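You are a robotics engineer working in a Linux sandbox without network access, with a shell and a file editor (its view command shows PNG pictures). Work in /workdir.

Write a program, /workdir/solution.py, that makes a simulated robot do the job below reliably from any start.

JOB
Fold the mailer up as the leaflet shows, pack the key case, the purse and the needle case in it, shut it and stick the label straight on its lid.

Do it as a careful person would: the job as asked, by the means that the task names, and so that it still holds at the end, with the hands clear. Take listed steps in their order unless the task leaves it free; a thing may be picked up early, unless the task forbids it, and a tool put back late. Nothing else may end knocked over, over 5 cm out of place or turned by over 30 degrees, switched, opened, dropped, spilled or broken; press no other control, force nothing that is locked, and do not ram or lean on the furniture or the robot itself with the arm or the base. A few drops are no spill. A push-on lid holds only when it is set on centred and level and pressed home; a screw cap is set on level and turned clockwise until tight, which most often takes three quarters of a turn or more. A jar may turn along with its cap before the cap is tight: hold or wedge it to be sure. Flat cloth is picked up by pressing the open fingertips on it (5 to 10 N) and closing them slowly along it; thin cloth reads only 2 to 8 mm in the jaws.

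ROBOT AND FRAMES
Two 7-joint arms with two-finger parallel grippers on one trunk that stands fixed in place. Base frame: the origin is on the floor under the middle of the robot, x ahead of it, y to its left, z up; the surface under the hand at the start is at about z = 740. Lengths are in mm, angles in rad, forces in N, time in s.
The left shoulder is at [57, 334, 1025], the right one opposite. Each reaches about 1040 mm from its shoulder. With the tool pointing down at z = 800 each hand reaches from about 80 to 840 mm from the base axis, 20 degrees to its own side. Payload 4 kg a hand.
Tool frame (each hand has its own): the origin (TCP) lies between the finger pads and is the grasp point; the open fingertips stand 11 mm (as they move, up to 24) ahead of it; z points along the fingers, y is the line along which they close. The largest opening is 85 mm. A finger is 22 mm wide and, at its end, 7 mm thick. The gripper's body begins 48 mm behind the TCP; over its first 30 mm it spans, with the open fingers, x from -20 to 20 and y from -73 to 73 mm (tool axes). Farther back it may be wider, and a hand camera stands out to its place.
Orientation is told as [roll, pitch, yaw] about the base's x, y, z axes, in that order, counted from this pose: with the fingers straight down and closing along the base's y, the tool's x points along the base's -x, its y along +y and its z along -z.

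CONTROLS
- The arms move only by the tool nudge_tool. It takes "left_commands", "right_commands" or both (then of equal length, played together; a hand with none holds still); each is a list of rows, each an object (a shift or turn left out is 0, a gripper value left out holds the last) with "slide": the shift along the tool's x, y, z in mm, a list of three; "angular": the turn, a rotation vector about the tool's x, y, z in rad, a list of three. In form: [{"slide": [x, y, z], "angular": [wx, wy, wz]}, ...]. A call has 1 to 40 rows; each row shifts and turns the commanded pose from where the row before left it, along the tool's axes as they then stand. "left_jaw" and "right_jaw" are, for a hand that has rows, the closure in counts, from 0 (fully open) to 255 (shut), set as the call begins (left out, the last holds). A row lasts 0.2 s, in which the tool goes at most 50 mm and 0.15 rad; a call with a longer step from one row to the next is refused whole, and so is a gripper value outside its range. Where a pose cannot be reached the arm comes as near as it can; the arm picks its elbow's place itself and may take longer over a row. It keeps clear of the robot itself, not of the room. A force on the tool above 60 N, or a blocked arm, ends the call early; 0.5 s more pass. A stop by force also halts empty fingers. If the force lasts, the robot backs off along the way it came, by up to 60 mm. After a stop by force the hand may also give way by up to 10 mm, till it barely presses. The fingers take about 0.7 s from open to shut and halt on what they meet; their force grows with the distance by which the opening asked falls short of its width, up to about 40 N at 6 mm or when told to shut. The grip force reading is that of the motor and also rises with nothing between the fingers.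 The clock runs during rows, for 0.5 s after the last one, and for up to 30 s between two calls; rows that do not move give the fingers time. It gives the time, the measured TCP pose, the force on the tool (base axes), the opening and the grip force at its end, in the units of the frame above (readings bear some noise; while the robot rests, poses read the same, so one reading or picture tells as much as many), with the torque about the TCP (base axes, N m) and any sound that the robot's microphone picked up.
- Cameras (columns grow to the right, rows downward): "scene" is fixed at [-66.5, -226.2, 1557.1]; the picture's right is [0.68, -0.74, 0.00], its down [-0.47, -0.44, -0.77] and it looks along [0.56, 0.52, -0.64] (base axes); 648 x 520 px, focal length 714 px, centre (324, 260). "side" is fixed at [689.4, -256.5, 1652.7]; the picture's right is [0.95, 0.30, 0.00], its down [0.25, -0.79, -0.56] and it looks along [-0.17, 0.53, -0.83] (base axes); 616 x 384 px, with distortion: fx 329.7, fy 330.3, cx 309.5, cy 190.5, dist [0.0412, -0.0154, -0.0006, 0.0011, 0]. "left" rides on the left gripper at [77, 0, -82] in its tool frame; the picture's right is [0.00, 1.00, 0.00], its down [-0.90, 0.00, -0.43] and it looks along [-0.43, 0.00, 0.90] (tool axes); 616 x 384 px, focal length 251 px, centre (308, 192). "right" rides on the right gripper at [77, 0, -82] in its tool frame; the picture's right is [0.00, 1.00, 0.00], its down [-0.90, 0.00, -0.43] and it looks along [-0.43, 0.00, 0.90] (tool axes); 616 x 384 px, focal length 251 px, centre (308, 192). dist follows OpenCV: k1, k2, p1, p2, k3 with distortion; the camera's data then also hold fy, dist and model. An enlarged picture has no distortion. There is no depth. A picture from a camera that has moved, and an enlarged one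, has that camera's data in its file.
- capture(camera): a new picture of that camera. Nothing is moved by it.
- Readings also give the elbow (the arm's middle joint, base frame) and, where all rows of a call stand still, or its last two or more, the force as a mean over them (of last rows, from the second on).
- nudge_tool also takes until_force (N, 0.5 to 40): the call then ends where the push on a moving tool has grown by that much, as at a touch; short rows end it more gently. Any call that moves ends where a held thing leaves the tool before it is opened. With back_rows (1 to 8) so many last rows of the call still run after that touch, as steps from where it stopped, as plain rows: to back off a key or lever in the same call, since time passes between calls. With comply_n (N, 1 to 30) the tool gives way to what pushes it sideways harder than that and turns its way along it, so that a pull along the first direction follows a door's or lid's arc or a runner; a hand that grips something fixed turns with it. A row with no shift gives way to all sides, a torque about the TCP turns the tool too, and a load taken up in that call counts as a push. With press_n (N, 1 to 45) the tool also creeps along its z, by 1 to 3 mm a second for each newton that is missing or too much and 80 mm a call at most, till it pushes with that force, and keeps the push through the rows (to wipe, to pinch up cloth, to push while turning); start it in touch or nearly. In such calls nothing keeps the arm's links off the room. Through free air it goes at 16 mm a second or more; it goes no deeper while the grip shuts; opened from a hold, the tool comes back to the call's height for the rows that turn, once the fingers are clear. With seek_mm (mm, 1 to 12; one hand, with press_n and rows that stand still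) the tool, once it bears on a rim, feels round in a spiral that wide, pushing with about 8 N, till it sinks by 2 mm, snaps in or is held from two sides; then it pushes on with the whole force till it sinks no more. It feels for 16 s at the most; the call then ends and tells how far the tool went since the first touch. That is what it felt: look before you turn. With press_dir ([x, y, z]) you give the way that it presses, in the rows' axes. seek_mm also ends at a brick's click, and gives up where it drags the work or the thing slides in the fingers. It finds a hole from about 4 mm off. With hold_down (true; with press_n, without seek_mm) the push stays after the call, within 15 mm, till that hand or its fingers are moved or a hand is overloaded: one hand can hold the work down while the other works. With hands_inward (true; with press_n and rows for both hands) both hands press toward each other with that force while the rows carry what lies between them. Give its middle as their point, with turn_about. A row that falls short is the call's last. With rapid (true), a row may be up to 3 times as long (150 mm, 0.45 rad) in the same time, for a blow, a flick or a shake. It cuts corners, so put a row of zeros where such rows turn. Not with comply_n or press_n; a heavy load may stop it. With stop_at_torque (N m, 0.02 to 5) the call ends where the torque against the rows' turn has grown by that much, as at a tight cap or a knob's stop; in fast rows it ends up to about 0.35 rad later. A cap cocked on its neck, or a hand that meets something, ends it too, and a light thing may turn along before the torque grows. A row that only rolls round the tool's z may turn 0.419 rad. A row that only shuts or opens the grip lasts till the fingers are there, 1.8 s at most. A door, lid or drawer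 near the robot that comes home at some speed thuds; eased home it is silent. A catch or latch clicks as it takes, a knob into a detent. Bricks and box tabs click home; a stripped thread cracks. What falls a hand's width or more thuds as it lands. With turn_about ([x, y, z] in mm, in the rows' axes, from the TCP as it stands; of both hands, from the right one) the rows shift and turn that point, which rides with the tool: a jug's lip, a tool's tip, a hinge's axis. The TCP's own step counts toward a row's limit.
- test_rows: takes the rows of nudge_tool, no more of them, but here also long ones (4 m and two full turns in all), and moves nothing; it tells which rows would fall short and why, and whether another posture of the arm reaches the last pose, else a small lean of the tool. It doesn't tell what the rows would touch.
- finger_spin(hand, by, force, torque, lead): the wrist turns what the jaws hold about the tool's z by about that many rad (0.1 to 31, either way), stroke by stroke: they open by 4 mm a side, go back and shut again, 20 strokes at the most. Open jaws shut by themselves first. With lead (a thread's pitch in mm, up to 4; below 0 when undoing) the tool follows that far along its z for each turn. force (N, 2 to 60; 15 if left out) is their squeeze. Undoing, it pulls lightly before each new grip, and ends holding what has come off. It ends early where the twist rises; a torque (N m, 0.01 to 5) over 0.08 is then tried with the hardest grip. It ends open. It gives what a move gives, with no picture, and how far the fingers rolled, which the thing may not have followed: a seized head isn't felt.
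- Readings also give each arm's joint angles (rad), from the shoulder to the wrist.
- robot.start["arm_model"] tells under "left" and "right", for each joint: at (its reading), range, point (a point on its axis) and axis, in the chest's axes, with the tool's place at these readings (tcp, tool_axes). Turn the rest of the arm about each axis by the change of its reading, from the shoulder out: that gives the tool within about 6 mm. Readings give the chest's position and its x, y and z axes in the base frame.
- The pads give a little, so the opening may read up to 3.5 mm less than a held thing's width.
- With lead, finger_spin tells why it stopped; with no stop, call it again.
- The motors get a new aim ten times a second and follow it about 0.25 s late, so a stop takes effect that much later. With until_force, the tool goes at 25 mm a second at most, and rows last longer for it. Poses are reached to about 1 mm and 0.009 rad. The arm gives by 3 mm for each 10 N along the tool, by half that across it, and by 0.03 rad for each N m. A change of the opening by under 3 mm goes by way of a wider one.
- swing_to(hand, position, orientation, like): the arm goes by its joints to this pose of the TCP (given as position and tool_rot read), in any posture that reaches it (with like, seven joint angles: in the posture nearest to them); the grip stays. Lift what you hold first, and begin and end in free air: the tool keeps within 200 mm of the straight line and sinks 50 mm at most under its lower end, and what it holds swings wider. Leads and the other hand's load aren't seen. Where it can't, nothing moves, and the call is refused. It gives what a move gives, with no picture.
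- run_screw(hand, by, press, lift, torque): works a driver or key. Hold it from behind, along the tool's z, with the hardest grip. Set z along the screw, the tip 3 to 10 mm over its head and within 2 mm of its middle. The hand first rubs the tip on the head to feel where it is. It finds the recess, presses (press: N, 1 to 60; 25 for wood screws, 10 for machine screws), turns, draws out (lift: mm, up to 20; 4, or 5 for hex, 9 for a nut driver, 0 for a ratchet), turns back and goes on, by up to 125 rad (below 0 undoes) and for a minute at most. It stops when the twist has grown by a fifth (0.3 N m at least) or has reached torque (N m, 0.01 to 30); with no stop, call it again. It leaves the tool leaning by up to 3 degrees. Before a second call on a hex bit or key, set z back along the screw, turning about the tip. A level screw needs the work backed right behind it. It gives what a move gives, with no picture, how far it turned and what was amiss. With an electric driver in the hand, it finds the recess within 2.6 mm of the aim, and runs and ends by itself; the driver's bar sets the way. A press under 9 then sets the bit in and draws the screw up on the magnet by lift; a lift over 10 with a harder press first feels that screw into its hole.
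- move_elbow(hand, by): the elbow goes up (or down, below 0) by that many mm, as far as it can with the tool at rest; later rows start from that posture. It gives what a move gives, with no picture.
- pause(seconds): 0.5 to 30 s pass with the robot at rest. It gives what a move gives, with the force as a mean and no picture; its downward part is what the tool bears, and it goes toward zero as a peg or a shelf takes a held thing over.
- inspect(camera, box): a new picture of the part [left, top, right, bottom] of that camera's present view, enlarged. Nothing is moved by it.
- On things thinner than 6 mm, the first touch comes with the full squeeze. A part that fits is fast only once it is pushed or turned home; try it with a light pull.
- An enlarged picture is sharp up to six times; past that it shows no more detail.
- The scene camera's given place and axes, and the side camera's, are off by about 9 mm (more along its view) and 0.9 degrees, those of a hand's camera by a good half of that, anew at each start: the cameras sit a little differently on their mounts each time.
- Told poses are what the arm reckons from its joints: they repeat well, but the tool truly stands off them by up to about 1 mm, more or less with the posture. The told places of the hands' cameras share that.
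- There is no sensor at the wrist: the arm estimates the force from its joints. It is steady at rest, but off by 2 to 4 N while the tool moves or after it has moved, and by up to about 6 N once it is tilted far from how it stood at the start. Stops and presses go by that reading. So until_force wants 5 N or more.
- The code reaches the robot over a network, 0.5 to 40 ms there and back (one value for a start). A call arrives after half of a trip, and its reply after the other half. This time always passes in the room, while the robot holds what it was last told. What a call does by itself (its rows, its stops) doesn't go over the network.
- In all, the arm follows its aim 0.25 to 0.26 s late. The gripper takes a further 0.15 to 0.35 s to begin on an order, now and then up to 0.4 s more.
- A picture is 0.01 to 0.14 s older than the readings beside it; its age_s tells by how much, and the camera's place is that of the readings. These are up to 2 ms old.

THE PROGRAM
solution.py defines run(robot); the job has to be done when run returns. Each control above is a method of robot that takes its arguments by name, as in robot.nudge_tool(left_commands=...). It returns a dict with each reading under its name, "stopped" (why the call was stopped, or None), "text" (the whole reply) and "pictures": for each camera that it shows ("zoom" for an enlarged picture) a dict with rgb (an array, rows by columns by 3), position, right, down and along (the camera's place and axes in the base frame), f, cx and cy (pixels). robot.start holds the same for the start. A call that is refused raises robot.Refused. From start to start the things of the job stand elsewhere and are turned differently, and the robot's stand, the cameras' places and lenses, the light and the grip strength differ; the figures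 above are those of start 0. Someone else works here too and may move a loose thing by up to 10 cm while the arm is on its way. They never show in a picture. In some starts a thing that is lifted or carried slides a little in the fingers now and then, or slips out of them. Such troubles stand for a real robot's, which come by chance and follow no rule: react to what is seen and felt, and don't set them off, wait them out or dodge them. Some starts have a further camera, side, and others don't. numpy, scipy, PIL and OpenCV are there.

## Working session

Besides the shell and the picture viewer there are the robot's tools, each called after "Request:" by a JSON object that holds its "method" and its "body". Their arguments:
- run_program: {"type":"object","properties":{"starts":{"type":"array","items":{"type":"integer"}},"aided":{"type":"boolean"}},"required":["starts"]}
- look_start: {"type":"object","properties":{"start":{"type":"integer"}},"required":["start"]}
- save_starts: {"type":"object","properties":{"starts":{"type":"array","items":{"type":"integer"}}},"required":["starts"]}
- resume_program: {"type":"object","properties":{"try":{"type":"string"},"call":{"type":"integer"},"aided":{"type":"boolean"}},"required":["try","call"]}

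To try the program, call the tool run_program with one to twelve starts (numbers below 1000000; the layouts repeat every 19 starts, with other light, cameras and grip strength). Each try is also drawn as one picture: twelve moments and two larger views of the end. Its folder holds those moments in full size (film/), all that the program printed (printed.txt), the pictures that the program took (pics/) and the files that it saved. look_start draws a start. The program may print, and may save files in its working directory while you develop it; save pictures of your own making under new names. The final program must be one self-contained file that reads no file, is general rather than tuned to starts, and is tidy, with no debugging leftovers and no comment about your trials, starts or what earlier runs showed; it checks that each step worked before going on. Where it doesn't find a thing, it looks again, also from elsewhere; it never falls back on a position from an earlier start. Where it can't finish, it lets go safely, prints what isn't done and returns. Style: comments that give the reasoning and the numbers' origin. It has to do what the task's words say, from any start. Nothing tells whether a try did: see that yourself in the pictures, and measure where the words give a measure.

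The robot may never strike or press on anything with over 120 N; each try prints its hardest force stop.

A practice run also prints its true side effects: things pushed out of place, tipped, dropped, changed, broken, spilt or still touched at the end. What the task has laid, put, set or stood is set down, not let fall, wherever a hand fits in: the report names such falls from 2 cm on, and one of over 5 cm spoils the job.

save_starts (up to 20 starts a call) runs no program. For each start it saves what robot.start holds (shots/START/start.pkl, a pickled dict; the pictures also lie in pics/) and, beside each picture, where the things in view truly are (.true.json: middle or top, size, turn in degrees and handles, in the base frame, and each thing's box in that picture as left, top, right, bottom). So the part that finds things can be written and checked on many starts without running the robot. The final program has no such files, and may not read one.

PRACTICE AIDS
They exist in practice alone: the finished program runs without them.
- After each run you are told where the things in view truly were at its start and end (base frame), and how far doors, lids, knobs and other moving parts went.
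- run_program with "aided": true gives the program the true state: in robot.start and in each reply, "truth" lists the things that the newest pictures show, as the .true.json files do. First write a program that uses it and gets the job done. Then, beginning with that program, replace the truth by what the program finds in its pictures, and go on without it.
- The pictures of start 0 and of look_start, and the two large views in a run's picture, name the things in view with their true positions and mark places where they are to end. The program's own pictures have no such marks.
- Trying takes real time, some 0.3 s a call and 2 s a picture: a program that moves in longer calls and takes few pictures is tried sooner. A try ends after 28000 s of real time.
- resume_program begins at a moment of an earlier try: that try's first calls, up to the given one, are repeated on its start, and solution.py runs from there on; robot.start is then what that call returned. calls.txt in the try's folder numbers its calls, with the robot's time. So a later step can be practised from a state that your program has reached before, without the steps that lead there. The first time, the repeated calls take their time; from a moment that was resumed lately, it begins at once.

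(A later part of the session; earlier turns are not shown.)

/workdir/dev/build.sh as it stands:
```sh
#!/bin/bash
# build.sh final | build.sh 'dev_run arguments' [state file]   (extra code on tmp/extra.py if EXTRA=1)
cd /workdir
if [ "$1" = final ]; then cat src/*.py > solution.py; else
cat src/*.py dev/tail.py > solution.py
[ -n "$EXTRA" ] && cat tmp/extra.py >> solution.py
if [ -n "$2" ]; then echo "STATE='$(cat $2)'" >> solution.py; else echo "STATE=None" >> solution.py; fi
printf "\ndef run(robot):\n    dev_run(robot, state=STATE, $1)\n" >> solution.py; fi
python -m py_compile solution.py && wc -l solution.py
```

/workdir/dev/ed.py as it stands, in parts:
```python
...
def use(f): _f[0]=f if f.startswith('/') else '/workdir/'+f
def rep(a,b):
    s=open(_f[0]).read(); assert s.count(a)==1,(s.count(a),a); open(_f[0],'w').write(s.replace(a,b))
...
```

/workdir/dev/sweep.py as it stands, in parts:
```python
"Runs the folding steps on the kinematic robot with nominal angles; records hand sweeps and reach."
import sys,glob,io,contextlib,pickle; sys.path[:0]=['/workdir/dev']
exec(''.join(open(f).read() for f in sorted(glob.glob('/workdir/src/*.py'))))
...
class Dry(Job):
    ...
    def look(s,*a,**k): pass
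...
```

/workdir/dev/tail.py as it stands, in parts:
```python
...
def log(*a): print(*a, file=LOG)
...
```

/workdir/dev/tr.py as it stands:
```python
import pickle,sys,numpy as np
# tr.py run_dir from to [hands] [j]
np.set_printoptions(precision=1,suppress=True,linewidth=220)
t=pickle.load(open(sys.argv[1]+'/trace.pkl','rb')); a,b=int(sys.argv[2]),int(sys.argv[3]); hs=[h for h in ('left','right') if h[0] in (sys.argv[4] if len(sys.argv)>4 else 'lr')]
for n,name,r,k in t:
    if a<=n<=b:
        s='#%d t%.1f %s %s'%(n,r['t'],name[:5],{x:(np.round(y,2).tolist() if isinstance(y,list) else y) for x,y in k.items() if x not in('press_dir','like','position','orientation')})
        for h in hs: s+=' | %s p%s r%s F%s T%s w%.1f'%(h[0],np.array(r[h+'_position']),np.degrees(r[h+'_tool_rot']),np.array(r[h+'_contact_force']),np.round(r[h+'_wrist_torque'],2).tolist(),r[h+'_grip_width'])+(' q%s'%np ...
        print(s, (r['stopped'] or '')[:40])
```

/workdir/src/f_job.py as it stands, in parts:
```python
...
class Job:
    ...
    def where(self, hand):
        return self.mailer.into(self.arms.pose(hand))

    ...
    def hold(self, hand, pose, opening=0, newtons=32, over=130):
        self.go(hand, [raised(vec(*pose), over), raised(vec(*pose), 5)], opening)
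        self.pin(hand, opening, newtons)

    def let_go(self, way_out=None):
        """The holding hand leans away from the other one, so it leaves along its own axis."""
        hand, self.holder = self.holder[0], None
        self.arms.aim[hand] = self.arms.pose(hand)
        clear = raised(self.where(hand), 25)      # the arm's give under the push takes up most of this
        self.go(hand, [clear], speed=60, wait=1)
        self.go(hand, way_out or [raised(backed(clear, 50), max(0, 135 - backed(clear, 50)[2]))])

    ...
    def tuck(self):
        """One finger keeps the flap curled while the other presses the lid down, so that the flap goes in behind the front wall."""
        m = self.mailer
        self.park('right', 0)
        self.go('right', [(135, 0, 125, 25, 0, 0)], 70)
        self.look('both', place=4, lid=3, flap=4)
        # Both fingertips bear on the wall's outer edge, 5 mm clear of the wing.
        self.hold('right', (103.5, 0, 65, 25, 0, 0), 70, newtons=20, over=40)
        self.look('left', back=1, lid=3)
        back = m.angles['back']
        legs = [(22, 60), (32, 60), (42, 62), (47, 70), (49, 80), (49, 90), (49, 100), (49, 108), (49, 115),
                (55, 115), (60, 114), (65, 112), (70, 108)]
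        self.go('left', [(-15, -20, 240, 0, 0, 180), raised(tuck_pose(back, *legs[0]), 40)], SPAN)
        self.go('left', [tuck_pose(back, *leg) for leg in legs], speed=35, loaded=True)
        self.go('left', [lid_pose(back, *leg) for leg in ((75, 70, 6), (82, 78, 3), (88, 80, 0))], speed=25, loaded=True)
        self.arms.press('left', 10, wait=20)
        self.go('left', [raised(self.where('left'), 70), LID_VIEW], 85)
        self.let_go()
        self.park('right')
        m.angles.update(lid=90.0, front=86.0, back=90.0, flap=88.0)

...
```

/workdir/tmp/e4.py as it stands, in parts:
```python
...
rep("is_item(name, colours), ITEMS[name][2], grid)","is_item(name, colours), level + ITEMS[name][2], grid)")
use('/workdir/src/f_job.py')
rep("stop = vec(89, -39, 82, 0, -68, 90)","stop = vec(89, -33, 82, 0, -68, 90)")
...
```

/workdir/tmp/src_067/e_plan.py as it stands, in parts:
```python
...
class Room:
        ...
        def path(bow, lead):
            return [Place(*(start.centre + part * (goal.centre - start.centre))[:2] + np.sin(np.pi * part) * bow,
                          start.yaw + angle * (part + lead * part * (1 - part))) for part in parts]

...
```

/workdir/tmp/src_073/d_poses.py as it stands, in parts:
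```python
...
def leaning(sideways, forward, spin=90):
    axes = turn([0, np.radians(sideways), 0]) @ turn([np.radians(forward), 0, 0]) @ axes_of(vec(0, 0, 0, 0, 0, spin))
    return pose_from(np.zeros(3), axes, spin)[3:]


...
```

```bash
cd /workdir && python dev/tr.py runs/074_start78 474 514 lr | cut -c1-230
```

```text
#475 t864.4 pause {'seconds': 0.5} | l p[ 585.2  396.7 1002.3] r[  0.2 -20.  -93.2] F[ 0.6  2.  -0.4] T[-0.33, 0.11, -0.05] w85.2 | r p[597.9  90.2 886.3] r[ -0.1 -25.   86.9] F[ 2.4  0.2 -0.5] T[0.14, 0.48, -0.1] w70.1 
#477 t868.8 nudge {'right_jaw': 46} | l p[ 585.2  396.6 1003.5] r[  0.2 -20.  -93.2] F[-0.6  2.1  0.3] T[-0.19, -0.08, 0.02] w85.2 | r p[599.  122.2 831.9] r[  0.1 -25.   87. ] F[ 2.3  2.7 -0.1] T[-0.29, 0.42, -0.1] w70.1 
#478 t871.3 nudge {'press_n': 20, 'hold_down': True, 'right_jaw': 46} | l p[ 584.8  396.2 1002.6] r[  0.2 -20.  -93.3] F[-0.7  1.5  1.2] T[-0.1, 0.0, 0.12] w85.2 | r p[602.  122.3 818.6] r[ -0.2 -25.7  87.1] F[ 1.7  0.1 11.6] T[0.
#479 t872.3 pause {'seconds': 0.5} | l p[ 585.2  396.4 1002.1] r[  0.2 -20.  -93.2] F[-0.6  1.5  0.5] T[-0.15, 0.06, 0.02] w85.2 | r p[597.9 120.  796.7] r[  0.7 -24.5  86.7] F[ 2.1  1.4 -2. ] T[-0.02, 0.36, -0.19] w68.8 
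#481 t875.7 nudge {'left_jaw': 69} | l p[618.5 253.6 986.7] r[ -0.1   0.2 -92.3] F[0.4 1.4 1.5] T[-0.18, 0.21, -0.11] w62.3 | r p[599.3 121.3 793.5] r[  0.1 -24.8  87. ] F[ 4.2  1.2 -1. ] T[0.06, 0.56, 0.03] w69.8 
#482 t883.1 nudge {} | l p[589.4 256.2 849.1] r[ 11.6   0.1 -92.4] F[-0.9  1.5 10.3] T[-0.16, -0.18, 0.07] w62.9 | r p[599.2 121.6 793.6] r[  0.1 -24.8  87. ] F[ 1.7  0.7 -1. ] T[0.16, 0.38, -0.17] w69.8 
#483 t884.4 nudge {} | l p[580.2 256.7 849.4] r[  7.9   0.2 -92.2] F[-2.2  1.   3.6] T[-0.35, 0.12, -0.14] w62.3 | r p[599.3 121.5 793.6] r[  0.1 -24.8  87. ] F[ 1.6  0.6 -0.9] T[0.12, 0.43, -0.28] w69.8 stopped in row 4 (left han
#484 t886.6 nudge {} | l p[571.7 257.5 846.3] r[  3.9  -0.1 -92.1] F[ 3.1  1.6 22. ] T[-0.06, -1.16, 0.05] w66.0 | r p[599.1 121.4 793.7] r[  0.  -24.8  87. ] F[ 1.9  0.8 -0.8] T[-0.02, 0.31, -0.13] w69.8 
#485 t891.3 nudge {'press_n': 10} | l p[567.5 257.1 850.4] r[  1.9   0.1 -92.1] F[ 0.6  0.2 11.4] T[0.06, -0.83, 0.03] w64.8 | r p[599.2 121.5 793.6] r[  0.1 -24.8  87. ] F[ 1.7  1.  -0.9] T[0.05, 0.44, -0.3] w69.8 
#486 t893.2 nudge {'left_jaw': 1} | l p[588.1 399.8 994.5] r[ -2.1 -19.9 -91.8] F[-0.6  1.2  1.9] T[-0.23, 0.03, 0.03] w84.9 | r p[599.5 121.6 793.8] r[  0.  -24.8  87. ] F[ 1.7  1.2 -0.9] T[-0.06, 0.3, -0.12] w69.8 
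#487 t894.5 nudge {} | l p[588.5 400.3 994.3] r[ -2.2 -19.9 -91.6] F[-0.6  2.3  2.2] T[-0.4, 0.04, 0.13] w84.9 | r p[599.7 121.3 818.9] r[  0.  -24.8  87. ] F[ 2.3  0.5 -3. ] T[0.32, 0.52, 0.01] w69.8 
#488 t896.4 nudge {} | l p[588.5 400.3 994.4] r[ -2.2 -19.8 -91.6] F[-0.5  2.8  1.8] T[-0.33, -0.07, 0.13] w84.9 | r p[598.4 101.1 895.8] r[  0.1 -24.8  87. ] F[3.1 0.1 0. ] T[0.06, 0.4, -0.21] w69.8 
#489 t897.7 nudge {} | l p[588.6 400.3 994.3] r[ -2.2 -19.9 -91.6] F[-0.4  2.7  2.2] T[-0.28, -0.05, 0.15] w84.9 | r p[590.4  -1.7 933. ] r[  0.  -10.5  87. ] F[1.7 3.4 0. ] T[-0.48, 0.23, -0.36] w69.8 
#490 t898.4 nudge {} | l p[588.5 400.4 994.4] r[ -2.2 -19.8 -91.6] F[-0.8  2.4  1.7] T[-0.42, 0.07, -0.02] w84.9 | r p[592.3  -4.1 933.5] r[ 0.3 -9.7 86.9] F[ 2.1  3.1 -0.5] T[-0.51, 0.41, -0.17] w69.8 
#491 t899.1 nudge {'left_jaw': 1} | l p[ 587.   400.8 1002. ] r[ -0.1 -20.1 -91.9] F[-1.4  1.5  0.7] T[-0.09, -0.18, 0.23] w84.9 | r p[592.2  -4.  933.4] r[ 0.3 -9.7 86.9] F[ 2.7  2.7 -0.5] T[-0.21, 0.4, -0.17] w69.8 
#492 t900.2 pause {'seconds': 0.5} | l p[ 587.1  400.7 1002.1] r[ -0.1 -20.1 -91.9] F[-1.3  1.5  0.5] T[-0.09, -0.15, 0.05] w84.9 | r p[592.2  -3.9 933.5] r[ 0.3 -9.7 86.9] F[ 2.4  2.6 -0.6] T[-0.26, 0.42, -0.24] w69.8 
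#494 t901.2 pause {'seconds': 0.5} | l p[ 587.1  400.7 1002.1] r[ -0.1 -20.1 -91.9] F[-1.3  1.5  0.3] T[-0.12, -0.1, 0.06] w84.9 | r p[592.2  -3.9 933.5] r[ 0.3 -9.7 86.9] F[ 2.6  2.2 -0.5] T[-0.17, 0.43, -0.25] w69.8 
#496 t923.3 nudge {} | l p[ 587.   400.7 1002. ] r[ -0.1 -20.1 -91.9] F[-1.2  1.7  1. ] T[-0.04, -0.08, -0.11] w84.9 | r p[557.4  -3.9 934.1] r[ 0.2 -9.8 86.9] F[ 2.8  3.1 -0.2] T[-0.39, 0.31, -0.19] w69.8 
#497 t924.1 nudge {} | l p[ 587.2  400.6 1002.3] r[ -0.1 -20.1 -91.9] F[-1.4  1.9  1.2] T[-0.2, -0.22, 0.02] w84.9 | r p[557.5  -3.8 933.3] r[ 0.3 -9.7 87.4] F[2.3 2.2 0.7] T[-0.2, 0.24, -0.26] w69.8 
#498 t925.9 nudge {'right_jaw': 46} | l p[ 587.2  400.7 1002.2] r[ -0.1 -20.1 -91.9] F[-1.1  1.5  1. ] T[0.03, 0.05, 0.07] w84.9 | r p[571.3  93.9 886.1] r[  0.  -24.7  87.3] F[ 2.   0.6 -0.7] T[-0.04, 0.39, -0.09] w69.8 
#499 t926.9 pause {'seconds': 0.5} | l p[ 587.2  400.7 1002.3] r[ -0.1 -20.1 -91.9] F[-1.1  1.4  1.2] T[0.01, 0.09, 0.09] w84.9 | r p[571.3  93.9 886.2] r[  0.  -24.7  87.3] F[ 2.2  0.7 -0.5] T[0.02, 0.35, -0.09] w69.8 
#501 t928.0 pause {'seconds': 0.5} | l p[ 587.2  400.7 1002.3] r[ -0.1 -20.1 -91.9] F[-1.   1.7  1. ] T[-0.13, 0.13, 0.03] w84.9 | r p[571.3  93.9 886.1] r[  0.  -24.7  87.3] F[ 2.2  0.7 -0.6] T[0.03, 0.36, -0.21] w69.8 
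#503 t931.8 nudge {'right_jaw': 46} | l p[ 587.3  400.3 1002.3] r[ -0.1 -20.1 -91.9] F[-0.7  1.7  0.4] T[-0.19, -0.1, 0.06] w84.9 | r p[572.5 126.7 832.6] r[  0.1 -24.7  87.9] F[3.1 2.4 1. ] T[-0.21, 0.35, -0.07] w69.8 
#504 t933.1 nudge {'press_n': 20, 'hold_down': True, 'right_jaw': 46} | l p[ 587.1  400.2 1002.6] r[ -0.1 -20.1 -91.9] F[-0.7  1.8  0.3] T[-0.27, -0.11, 0.12] w84.9 | r p[573.1 128.1 820. ] r[  0.1 -25.3  87.9] F[-0.6 -1.2 11.8] T
#505 t934.2 pause {'seconds': 0.5} | l p[ 587.   400.1 1002.7] r[ -0.1 -20.1 -91.9] F[-0.6  1.8  0.5] T[-0.28, 0.04, 0.03] w84.9 | r p[573.5 128.2 819.5] r[  0.2 -25.7  87.9] F[-1.8 -3.2 17.6] T[0.23, 0.56, -0.11] w71.6 
#507 t937.3 nudge {'left_jaw': 69} | l p[583.7 255.7 986.5] r[  0.1   0.  -92.7] F[0.3 0.9 1.1] T[-0.01, 0.05, -0.01] w62.0 | r p[573.4 128.1 819.7] r[  0.1 -25.9  88. ] F[-2.3 -3.6 19.1] T[0.27, 0.66, 0.0] w70.7 
#508 t944.6 nudge {} | l p[554.8 257.  845. ] r[ 11.    0.  -92.4] F[2.4 1.2 3.5] T[-0.04, -0.28, -0.04] w63.2 | r p[574.  128.2 819.8] r[  0.1 -26.   88.1] F[-1.8 -3.7 19.2] T[0.36, 0.55, -0.13] w70.7 
#509 t946.8 nudge {} | l p[529.8 258.  833.2] r[  0.6   0.  -92.6] F[0.8 2.  2.5] T[-0.27, -0.25, -0.13] w62.3 | r p[574.1 128.4 819.8] r[  0.2 -26.   88.2] F[-1.1 -2.8 18.8] T[0.21, 0.77, -0.1] w70.7 
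#510 t951.5 nudge {'press_n': 10} | l p[531.9 258.1 825.2] r[  1.3  -0.2 -92.6] F[ 1.9  0.9 10.2] T[-0.17, -0.32, 0.04] w63.2 | r p[574.3 128.5 819.7] r[  0.2 -26.1  88.3] F[-1.5 -3.6 19.2] T[0.3, 0.82, 0.04] w70.7 
#511 t954.1 nudge {'left_jaw': 1} | l p[557.6 399.9 995.5] r[ -1.3 -19.7 -92.4] F[-0.1  0.5  0.7] T[-0.2, 0.18, -0.01] w85.2 | r p[574.3 128.5 819.7] r[  0.2 -26.1  88.2] F[-2.2 -3.2 20. ] T[0.35, 0.6, 0.07] w70.7 
#512 t955.1 nudge {} | l p[557.9 400.2 995.3] r[ -1.3 -19.7 -92.4] F[-0.1  0.5  1.3] T[0.05, 0.14, -0.19] w85.2 | r p[574.  127.2 820.3] r[  0.1 -25.8  87.9] F[2.8 1.3 1.3] T[-0.11, 0.51, -0.21] w68.8 stopped in row 3 (right hand)
#513 t956.3 nudge {} | l p[558.  400.2 995.2] r[ -1.3 -19.7 -92.4] F[0.  0.9 1. ] T[-0.23, 0.04, -0.03] w85.2 | r p[574.2 129.1 843.7] r[  0.2 -26.   88.4] F[2.2 2.5 0. ] T[-0.17, 0.34, -0.09] w70.1 
#514 t958.0 nudge {} | l p[558.  400.2 995.3] r[ -1.3 -19.7 -92.4] F[0.  0.4 1.2] T[-0.12, 0.0, -0.1] w85.2 | r p[573.4 107.3 894.5] r[  0.2 -26.2  88.4] F[2.9 1.6 0.1] T[-0.1, 0.4, -0.18] w70.1 
```

View /workdir/runs/074_start78/film.png

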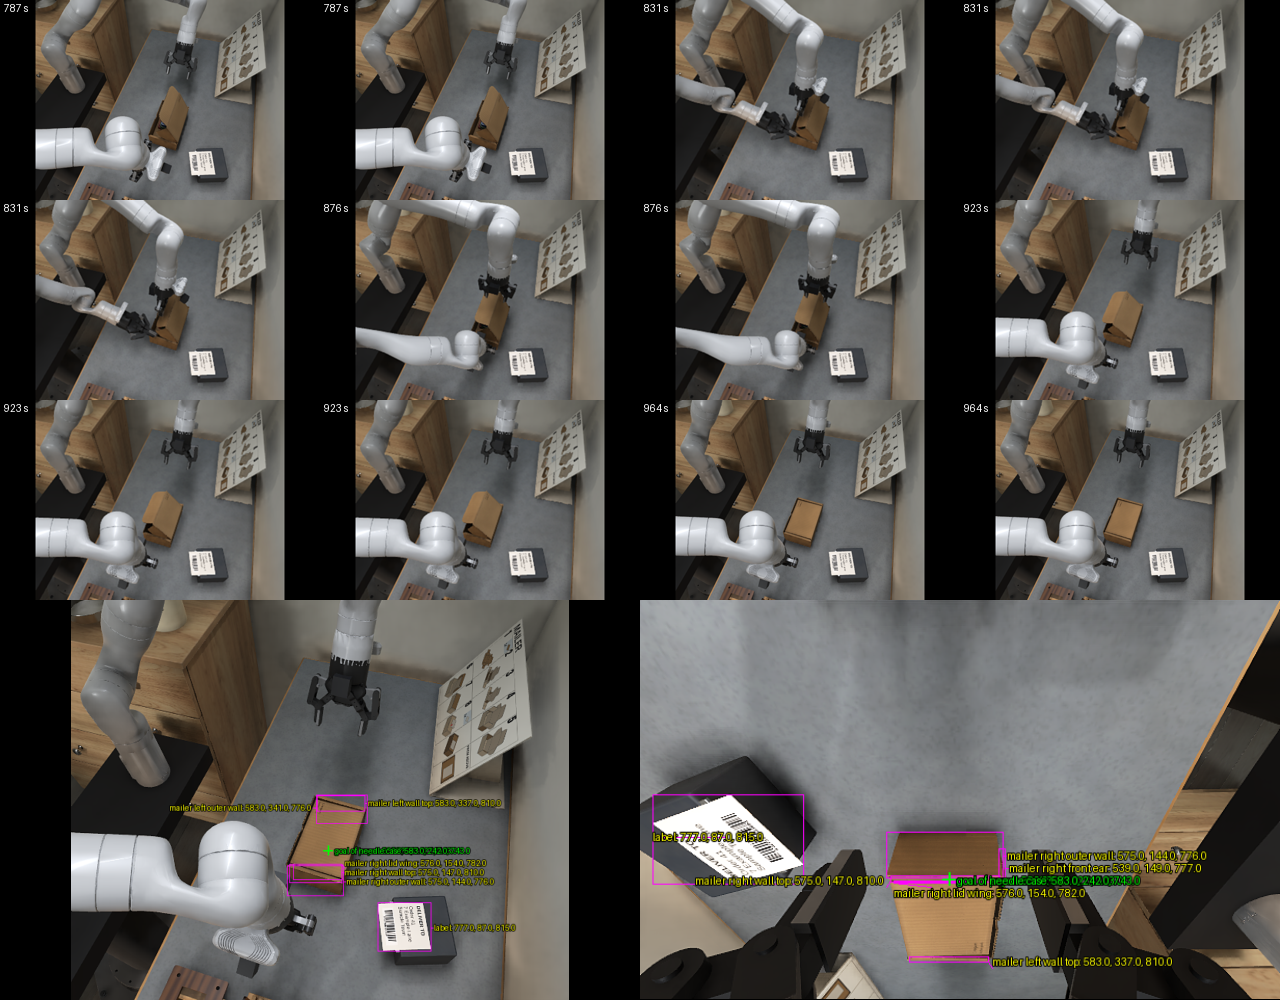

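```bash
cd /workdir && cat > tmp/e1.py <<'EOF'
import sys; sys.path.insert(0,'/workdir/dev')
from ed import *
use('src/f_job.py')
rep("""        # Both fingertips bear on the wall's outer edge, 5 mm clear of the wing.
        self.hold('right', (103.5, 0, 65, 25, 0, 0), 70, newtons=20, over=40)
        self.look('left', back=1, lid=3)
""", """        # Both fingertips bear on the wall's outer edge, 3 mm clear of the wing; leaning more, they would slide off.
        self.hold('right', (102.5, 0, 65, 14, 0, 0), 70, newtons=20, over=40)
        self.look('left', back=1, lid=3)
        if self.where('right')[2] < 56:
            return self.let_go()
""")
EOF
python tmp/e1.py; python dev/sweep.py 17; EXTRA=1 dev/build.sh "first='shut',until='label_lid',cls=Pop" runs/071_start78/state_shut.txt
```

```text
17 feeder {'true_wall_back': 3} over {}
17 t641 
2142 solution.py
```

Request:
{"method": "resume_program", "body": {"try": "071_start78", "call": 434, "aided": true}}

```text
start 78: the program ran to its end; ended at 993 s after 107 calls; force stops 0; side effects: none; picture: runs/075_start78/film.png
truly, at the start (base frame, mm): mailer middle [451.0, 257.0, 741.0], turned -97.0 degrees; key case middle [398.0, 598.0, 748.0], turned -158.0 degrees; mailer inside top [455.0, 256.0, 743.0], turned -97.0 degrees; purse middle [427.0, 734.0, 749.0], turned -160.0 degrees; needle case middle [673.0, 538.0, 748.0], turned -25.0 degrees; label middle [777.0, 87.0, 815.0], turned -72.0 degrees; mailer right inner wall middle [426.0, 50.0, 741.0], turned to 0.0 degrees (shut 90.0, open 0.0); mailer right wall top middle [430.0, 87.0, 741.0], turned to 0.0 degrees (shut 90.0, open 0.0); mailer right front ear middle [342.0, 147.0, 741.0], turned to -0.0 degrees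 (shut 90.0, open 0.0); mailer right outer wall middle [435.0, 125.0, 741.0], turned to 0.0 degrees (shut 90.0, open 0.0); mailer right back ear middle [530.0, 124.0, 741.0], turned to 0.0 degrees (shut 90.0, open 0.0); mailer front wall middle [356.0, 268.0, 741.0], turned to 0.0 degrees (shut 90.0, open 0.0); mailer left inner wall middle [475.0, 464.0, 741.0], turned to 0.0 degrees (shut 90.0, open 0.0); mailer back wall middle [546.0, 245.0, 741.0], turned to -0.0 degrees (shut 90.0, open 0.0); mailer left wall top middle [471.0, 427.0, 741.0], turned to 0.0 degrees (shut 90.0, open 0.0); top frame middle [415.0, -205.0, 761.0], turned -90.0 degrees
truly, at the end (base frame, mm): mailer middle [603.0, 232.0, 741.0], turned -89.0 degrees; key case middle [599.0, 233.0, 751.0], turned -179.0 degrees; mailer inside top [607.0, 232.0, 743.0], turned -89.0 degrees; purse middle [599.0, 231.0, 769.0], turned -179.0 degrees; needle case middle [603.0, 230.0, 786.0], turned 1.0 degrees; label middle [777.0, 87.0, 815.0], turned -72.0 degrees; leather gusset middle [593.0, -153.0, 805.0], turned -90.0 degrees; mailer right wall top middle [604.0, 137.0, 810.0], turned to 93.7 degrees (shut 90.0, open 0.0); mailer left wall top middle [602.0, 327.0, 810.0], turned to 93.3 degrees (shut 90.0, open 0.0); mailer right outer wall middle [604.0, 134.0, 776.0], turned to 89.6 degrees (shut 90.0, open 0.0); mailer right front ear middle [568.0, 137.0, 777.0], turned to 89.5 degrees (shut 90.0, open 0.0); mailer right lid wing middle [605.0, 145.0, 782.0], turned to 88.7 degrees (shut 90.0, open 0.0); mailer right inner wall middle [604.0, 141.0, 776.0], turned to 86.1 degrees (shut 90.0, open 0.0); mailer left lid wing middle [603.0, 320.0, 782.0], turned to 88.1 degrees (shut 90.0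, open 0.0); mailer left front ear middle [565.0, 327.0, 777.0], turned to 89.5 degrees (shut 90.0, open 0.0); mailer left outer wall middle [602.0, 331.0, 776.0], turned to 89.6 degrees (shut 90.0, open 0.0)
truly, parts that move: mailer right inner wall turns from 90 (shut) to 0 (open) degrees: 0 at the start, 0 to 87.6 on the way, 86.1 at the end; mailer right wall top turns from 90 (shut) to 0 (open) degrees: 0 at the start, 0 to 94.3 on the way, 93.7 at the end; mailer right front ear turns from 90 (shut) to 0 (open) degrees: -0 at the start, -0 to 90.2 on the way, 89.5 at the end; mailer right outer wall turns from 90 (shut) to 0 (open) degrees: 0 at the start, 0 to 90.4 on the way, 89.6 at the end; mailer right back ear turns from 90 (shut) to 0 (open) degrees: 0 at the start, 0 to 89.5 on the way, 89.5 at the end; mailer front wall turns from 90 (shut) to 0 (open) degrees: 0 at the start, 0 to 85.8 on the way, 85.6 at the end; mailer left inner wall turns from 90 (shut) to 0 (open) degrees: 0 at the start, 0 to 87.1 on the way, 86.5 at the end; mailer back wall turns from 90 (shut) to 0 (open) degrees: -0 at the start, -0 to 91.1 on the way, 91.1 at the end
OK t993 real 396
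```

```bash
cd /workdir; cat runs/075_start78/log.txt
```

```text
== shut #434 t0 real 0
#439 t790 shut lid at [606 235] -93 err [-0.2 -0.5] 0.3 lid=26(27) flap=17(10) back=87(nan) lw=87(83) rw=87(83) | q0.32 
#446 t804 shut look at [606 235] -93 err [ 0.3 -1.2] 0.4 lid=26(27) flap=18(10) | q0.28 
#465 t845 shut lid at [608 236] -93 err [ 0.1 -1.8] 0.4 lid=23(22) flap=36(37) back=87(nan) lw=55(54) rw=55(56) | q0.39 
#482 t880 shut lid at [601 230] -90 err [ 0.5 -2.3] -0.0 lid=29(28) flap=39(37) back=87(nan) lw=87(84) rw=87(84) | q0.45 
#493 t900 crease_flap look at [601 230] -90 err [ 0.5 -2.3] -0.2 lid=29(28) flap=39(37) | q0.29 
#514 t946 shut lid at [602 230] -90 err [ 0.3 -2.1] -0.0 lid=30(29) flap=59(62) back=87(nan) lw=87(84) rw=87(84) | q0.38 
#521 t956 tuck look at [602 230] -90 err [ 0.2 -1.9] -0.1 lid=29(29) flap=61(62) | q0.39 
#525 t963 tuck look at [602 231] -90 err [-0.2 -1.8] 0.2 back=88(88) lid=29(29) | q0.36 
  #528 STOP stopped in row 4 (left hand): the held thing left the tool; the commanded pose is now the measured one
  #532 STOP stopped in row 3 (right hand): the held thing left the tool; the commanded pose is now the measured one
#541 t993 shut lid at [603 232] -89 err [ 0.5 -1.6] -0.3 lid=89(nan) flap=71(nan) back=90(nan) lw=87(88) rw=87(89) | q0.36 
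OK t993 real 396
```

```bash
cd /workdir; cat > tmp/extra.py <<'EOF'

class Drop(Dev):
    def __init__(s, robot):
        super().__init__(robot); c = robot.T['mailer']['centre'][:2]
        s.drop = next((d for p, d in (((451, 257), ('key case', -140, -12, 50, 160)), ((516, 251), ('purse', -30, -6, 120, 90)), ((487, 353), ('needle case', -118, 10, 110, 90))) if np.hypot(c[0] - p[0], c[1] - p[1]) < 3), None)

    def go(s, hand, path, *a, **k):
        if s.drop and s.carried == s.drop[0] and s.tag == 'pack_all' and len(path) == 3:
            super().go(hand, path, *a, **k)
            _, u, v, z, spin = s.drop; s.drop = None
            super().go(hand, [np.r_[u, v, 120, leaning(0, 25)[:2], spin], np.r_[u, v, z, leaning(0, 25)[:2], spin]])
            super().go(hand, [np.r_[u, v, z, leaning(0, 25)[:2], spin]], 62, wait=3)
            super().go(hand, [np.r_[u, v, 130, leaning(0, 25)[:2], spin], path[-1]], 30, wait=3)
            log('DROPPED', s.carried); return
        super().go(hand, path, *a, **k)
EOF
EXTRA=1 dev/build.sh "cls=Drop"; cp -r src tmp/src_076
```

```text
2131 solution.py
```

Request:
{"method": "run_program", "body": {"starts": [88,89,90,91,92,93,94,95,96,97,98,99], "aided": true}}

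```text
start 88: the program ran to its end; ended at 1033 s after 588 calls; force stops 0; side effects: or coins was dropped, not set down; purse was let fall 10 cm into its place; picture: runs/076_start88/film.png
truly, at the start (base frame, mm): mailer middle [516.0, 251.0, 741.0], turned -89.0 degrees; key case middle [454.0, 633.0, 748.0], turned 70.0 degrees; mailer inside top [520.0, 251.0, 743.0], turned -89.0 degrees; purse middle [681.0, 603.0, 749.0], turned 160.0 degrees; needle case middle [645.0, 478.0, 748.0], turned 106.0 degrees; label middle [651.0, 0.0, 815.0], turned -75.0 degrees; mailer left inner wall middle [511.0, 459.0, 741.0], turned to 0.0 degrees (shut 90.0, open 0.0); mailer left front ear middle [419.0, 371.0, 741.0], turned to -0.0 degrees (shut 90.0, open 0.0); mailer left wall top middle [512.0, 422.0, 741.0], turned to 0.0 degrees (shut 90.0, open 0.0); mailer left outer wall middle [513.0, 384.0, 741.0], turned to 0.0 degrees (shut 90.0, open 0.0); mailer right front ear middle [425.0, 126.0, 741.0], turned to -0.0 degrees (shut 90.0, open 0.0); mailer right inner wall middle [521.0, 43.0, 741.0], turned to 0.0 degrees (shut 90.0, open 0.0); button tin middle [30.0, 700.0, 1017.0], turned 0.0 degrees; mailer right wall top middle [521.0, 80.0, 741.0], turned to 0.0 degrees (shut 90.0, open 0.0); mailer right outer wall middle [520.0, 118.0, 741.0], turned to 0.0 degrees (shut 90.0, open 0.0); mailer left back ear middle [608.0, 376.0, 741.0], turned to 0.0 degrees (shut 90.0, open 0.0)
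truly, at the end (base frame, mm): mailer middle [603.0, 239.0, 741.0], turned -93.0 degrees; key case middle [595.0, 237.0, 751.0], turned -2.0 degrees; mailer inside top [607.0, 239.0, 743.0], turned -93.0 degrees; purse middle [586.0, 300.0, 752.0], turned 177.0 degrees; needle case middle [598.0, 241.0, 768.0], turned -3.0 degrees; label middle [603.0, 219.0, 810.0], turned -93.0 degrees; mailer right wall top middle [598.0, 144.0, 810.0], turned to 92.6 degrees (shut 90.0, open 0.0); mailer right front ear middle [561.0, 145.0, 777.0], turned to 89.5 degrees (shut 90.0, open 0.0); mailer left wall top middle [607.0, 334.0, 810.0], turned to 91.4 degrees (shut 90.0, open 0.0); mailer right lid wing middle [599.0, 151.0, 782.0], turned to 88.2 degrees (shut 90.0, open 0.0); mailer right outer wall middle [598.0, 140.0, 776.0], turned to 89.6 degrees (shut 90.0, open 0.0); mailer right inner wall middle [598.0, 147.0, 776.0], turned to 87.7 degrees (shut 90.0, open 0.0); mailer front wall middle [538.0, 242.0, 776.0], turned to 85.1 degrees (shut 90.0, open 0.0); mailer tuck flap middle [544.0, 241.0, 775.0], turned to 88.2 degrees (shut 90.0, open 0.0); mailer lid middle [603.0, 239.0, 808.0], turned to 91.3 degrees (shut 90.0, open 0.0); mailer left front ear middle [570.0, 335.0, 777.0], turned to 89.5 degrees (shut 90.0, open 0.0)
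truly, parts that move: mailer left inner wall turns from 90 (shut) to 0 (open) degrees: 0 at the start, 0 to 137.1 on the way, 88.9 at the end; mailer left front ear turns from 90 (shut) to 0 (open) degrees: -0 at the start, -16.7 to 150.2 on the way, 89.5 at the end; mailer left wall top turns from 90 (shut) to 0 (open) degrees: 0 at the start, -0.3 to 93.8 on the way, 91.4 at the end; mailer left outer wall turns from 90 (shut) to 0 (open) degrees: 0 at the start, -0.1 to 90.5 on the way, 89.6 at the end; mailer right front ear turns from 90 (shut) to 0 (open) degrees: -0 at the start, -16.7 to 147.5 on the way, 89.5 at the end; mailer right inner wall turns from 90 (shut) to 0 (open) degrees: 0 at the start, 0 to 136.9 on the way, 87.7 at the end; mailer right wall top turns from 90 (shut) to 0 (open) degrees: 0 at the start, -0.8 to 93.9 on the way, 92.6 at the end; mailer right outer wall turns from 90 (shut) to 0 (open) degrees: 0 at the start, -0.1 to 90.5 on the way, 89.6 at the end
OK t1033 real 1822

start 89: the program ran to its end; ended at 1079 s after 595 calls; force stops 0; side effects: none; picture: runs/076_start89/film.png
truly, at the start (base frame, mm): mailer middle [564.0, 178.0, 741.0], turned -68.0 degrees; key case middle [430.0, 544.0, 748.0], turned 174.0 degrees; mailer inside top [568.0, 180.0, 743.0], turned -68.0 degrees; purse middle [567.0, 504.0, 749.0], turned 142.0 degrees; needle case middle [713.0, 596.0, 748.0], turned 39.0 degrees; label middle [788.0, -24.0, 815.0], turned -117.0 degrees; mailer right front ear middle [521.0, 29.0, 742.0], turned to 0.0 degrees (shut 90.0, open 0.0); mailer front wall middle [475.0, 143.0, 742.0], turned to 0.0 degrees (shut 90.0, open 0.0); mailer left front ear middle [431.0, 257.0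, 742.0], turned to -0.0 degrees (shut 90.0, open 0.0); mailer right outer wall middle [613.0, 55.0, 742.0], turned to 0.0 degrees (shut 90.0, open 0.0); mailer left inner wall middle [487.0, 372.0, 741.0], turned to 0.0 degrees (shut 90.0, open 0.0); mailer right wall top middle [627.0, 20.0, 742.0], turned to 0.0 degrees (shut 90.0, open 0.0); mailer right inner wall middle [641.0, -15.0, 742.0], turned to 0.0 degrees (shut 90.0, open 0.0); mailer left wall top middle [501.0, 337.0, 741.0], turned to 0.0 degrees (shut 90.0, open 0.0); top frame middle [465.0, -255.0, 761.0], turned -90.0 degrees; frame rest middle [465.0, -255.0, 748.0], turned -90.0 degrees
truly, at the end (base frame, mm): mailer middle [607.0, 234.0, 741.0], turned -92.0 degrees; key case middle [604.0, 233.0, 751.0], turned -1.0 degrees; mailer inside top [611.0, 234.0, 743.0], turned -92.0 degrees; purse middle [606.0, 232.0, 769.0], turned -180.0 degrees; needle case middle [617.0, 229.0, 786.0], turned 0.0 degrees; label middle [609.0, 216.0, 810.0], turned -93.0 degrees; mailer right wall top middle [604.0, 139.0, 810.0], turned to 91.9 degrees (shut 90.0, open 0.0); mailer left wall top middle [611.0, 329.0, 810.0], turned to 91.5 degrees (shut 90.0, open 0.0); mailer right front ear middle [567.0, 140.0, 777.0], turned to 89.5 degrees (shut 90.0, open 0.0); mailer right outer wall middle [603.0, 135.0, 776.0], turned to 89.6 degrees (shut 90.0, open 0.0); mailer right lid wing middle [606.0, 146.0, 782.0], turned to 88.3 degrees (shut 90.0, open 0.0); mailer right inner wall middle [604.0, 142.0, 776.0], turned to 88.3 degrees (shut 90.0, open 0.0); mailer left front ear middle [575.0, 330.0, 777.0], turned to 89.5 degrees (shut 90.0, open 0.0); mailer left lid wing middle [613.0, 321.0, 782.0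], turned to 88.5 degrees (shut 90.0, open 0.0); mailer left outer wall middle [611.0, 332.0, 776.0], turned to 89.6 degrees (shut 90.0, open 0.0); mailer left inner wall middle [611.0, 325.0, 776.0], turned to 88.5 degrees (shut 90.0, open 0.0)
truly, parts that move: mailer right front ear turns from 90 (shut) to 0 (open) degrees: 0 at the start, -17.9 to 148.4 on the way, 89.5 at the end; mailer front wall turns from 90 (shut) to 0 (open) degrees: 0 at the start, 0 to 143 on the way, 85.5 at the end; mailer left front ear turns from 90 (shut) to 0 (open) degrees: -0 at the start, -17.9 to 149.1 on the way, 89.5 at the end; mailer right outer wall turns from 90 (shut) to 0 (open) degrees: 0 at the start, -0.1 to 90.5 on the way, 89.6 at the end; mailer left inner wall turns from 90 (shut) to 0 (open) degrees: 0 at the start, 0 to 138.1 on the way, 88.5 at the end; mailer right wall top turns from 90 (shut) to 0 (open) degrees: 0 at the start, -0.7 to 93.2 on the way, 91.9 at the end; mailer right inner wall turns from 90 (shut) to 0 (open) degrees: 0 at the start, 0 to 139 on the way, 88.3 at the end; mailer left wall top turns from 90 (shut) to 0 (open) degrees: 0 at the start, -0.4 to 94 on the way, 91.5 at the end
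OK t1080 real 1861

start 90: the program ran to its end; ended at 1052 s after 593 calls; force stops 1, the hardest at 60 N; side effects: none; picture: runs/076_start90/film.png
truly, at the start (base frame, mm): mailer middle [477.0, 252.0, 741.0], turned -118.0 degrees; key case middle [366.0, 452.0, 748.0], turned 36.0 degrees; mailer inside top [481.0, 250.0, 743.0], turned -118.0 degrees; purse middle [617.0, 588.0, 749.0], turned -35.0 degrees; needle case middle [513.0, 540.0, 748.0], turned -33.0 degrees; label middle [602.0, -50.0, 815.0], turned -90.0 degrees; mailer right inner wall middle [380.0, 68.0, 741.0], turned to 0.0 degrees (shut 90.0, open 0.0); mailer right wall top middle [398.0, 101.0, 741.0], turned to 0.0 degrees (shut 90.0, open 0.0); mailer right outer wall middle [415.0, 134.0, 741.0], turned to 0.0 degrees (shut 90.0, open 0.0); mailer right back ear middle [504.0, 100.0, 741.0], turned to 0.0 degrees (shut 90.0, open 0.0); mailer right front ear middle [336.0, 188.0, 741.0], turned to -0.0 degrees (shut 90.0, open 0.0); mailer left front ear middle [450.0, 405.0, 741.0], turned to -0.0 degrees (shut 90.0, open 0.0); mailer right lid wing middle [594.0, 64.0, 741.0], turned to 0.0 degrees (shut 90.0, open 0.0); label feeder middle [639.0, -50.0, 777.0], turned -90.0 degrees; mailer left inner wall middle [574.0, 437.0, 741.0], turned to 0.0 degrees (shut 90.0, open 0.0); mailer left wall top middle [556.0, 404.0, 741.0], turned to 0.0 degrees (shut 90.0, open 0.0)
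truly, at the end (base frame, mm): mailer middle [604.0, 237.0, 741.0], turned -93.0 degrees; key case middle [599.0, 234.0, 751.0], turned -3.0 degrees; mailer inside top [608.0, 237.0, 743.0], turned -93.0 degrees; purse middle [602.0, 235.0, 769.0], turned -3.0 degrees; needle case middle [606.0, 239.0, 786.0], turned -5.0 degrees; label middle [604.0, 214.0, 810.0], turned -93.0 degrees; mailer right wall top middle [599.0, 142.0, 810.0], turned to 92.9 degrees (shut 90.0, open 0.0); mailer left wall top middle [610.0, 332.0, 810.0], turned to 91.0 degrees (shut 90.0, open 0.0); mailer right front ear middle [562.0, 144.0, 777.0], turned to 89.5 degrees (shut 90.0, open 0.0); mailer right lid wing middle [600.0, 149.0, 782.0], turned to 88.1 degrees (shut 90.0, open 0.0); mailer right outer wall middle [599.0, 139.0, 776.0], turned to 89.6 degrees (shut 90.0, open 0.0); mailer right inner wall middle [599.0, 145.0, 776.0], turned to 87.5 degrees (shut 90.0, open 0.0); mailer left front ear middle [573.0, 334.0, 777.0], turned to 89.5 degrees (shut 90.0, open 0.0); mailer left lid wing middle [610.0, 325.0, 782.0], turned to 88.1 degrees (shut 90.0, open 0.0); mailer left outer wall middle [610.0, 335.0, 776.0], turned to 89.6 degrees (shut 90.0, open 0.0); mailer left inner wall middle [609.0, 329.0, 776.0], turned to 89.4 degrees (shut 90.0, open 0.0)
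truly, parts that move: mailer right inner wall turns from 90 (shut) to 0 (open) degrees: 0 at the start, 0 to 140.6 on the way, 87.5 at the end; mailer right wall top turns from 90 (shut) to 0 (open) degrees: 0 at the start, -0.7 to 94.2 on the way, 92.9 at the end; mailer right outer wall turns from 90 (shut) to 0 (open) degrees: 0 at the start, -0.1 to 90.5 on the way, 89.6 at the end; mailer right back ear turns from 90 (shut) to 0 (open) degrees: 0 at the start, -26.1 to 149.8 on the way, 89.6 at the end; mailer right front ear turns from 90 (shut) to 0 (open) degrees: -0 at the start, -18 to 148.3 on the way, 89.5 at the end; mailer left front ear turns from 90 (shut) to 0 (open) degrees: -0 at the start, -18 to 149 on the way, 89.5 at the end; mailer right lid wing turns from 90 (shut) to 0 (open) degrees: 0 at the start, -0.1 to 96 on the way, 88.1 at the end; mailer left inner wall turns from 90 (shut) to 0 (open) degrees: 0 at the start, 0 to 138.8 on the way, 89.4 at the end
OK t1052 real 1864

start 91: the program ran to its end; ended at 1001 s after 569 calls; force stops 0; side effects: none; picture: runs/076_start91/film.png
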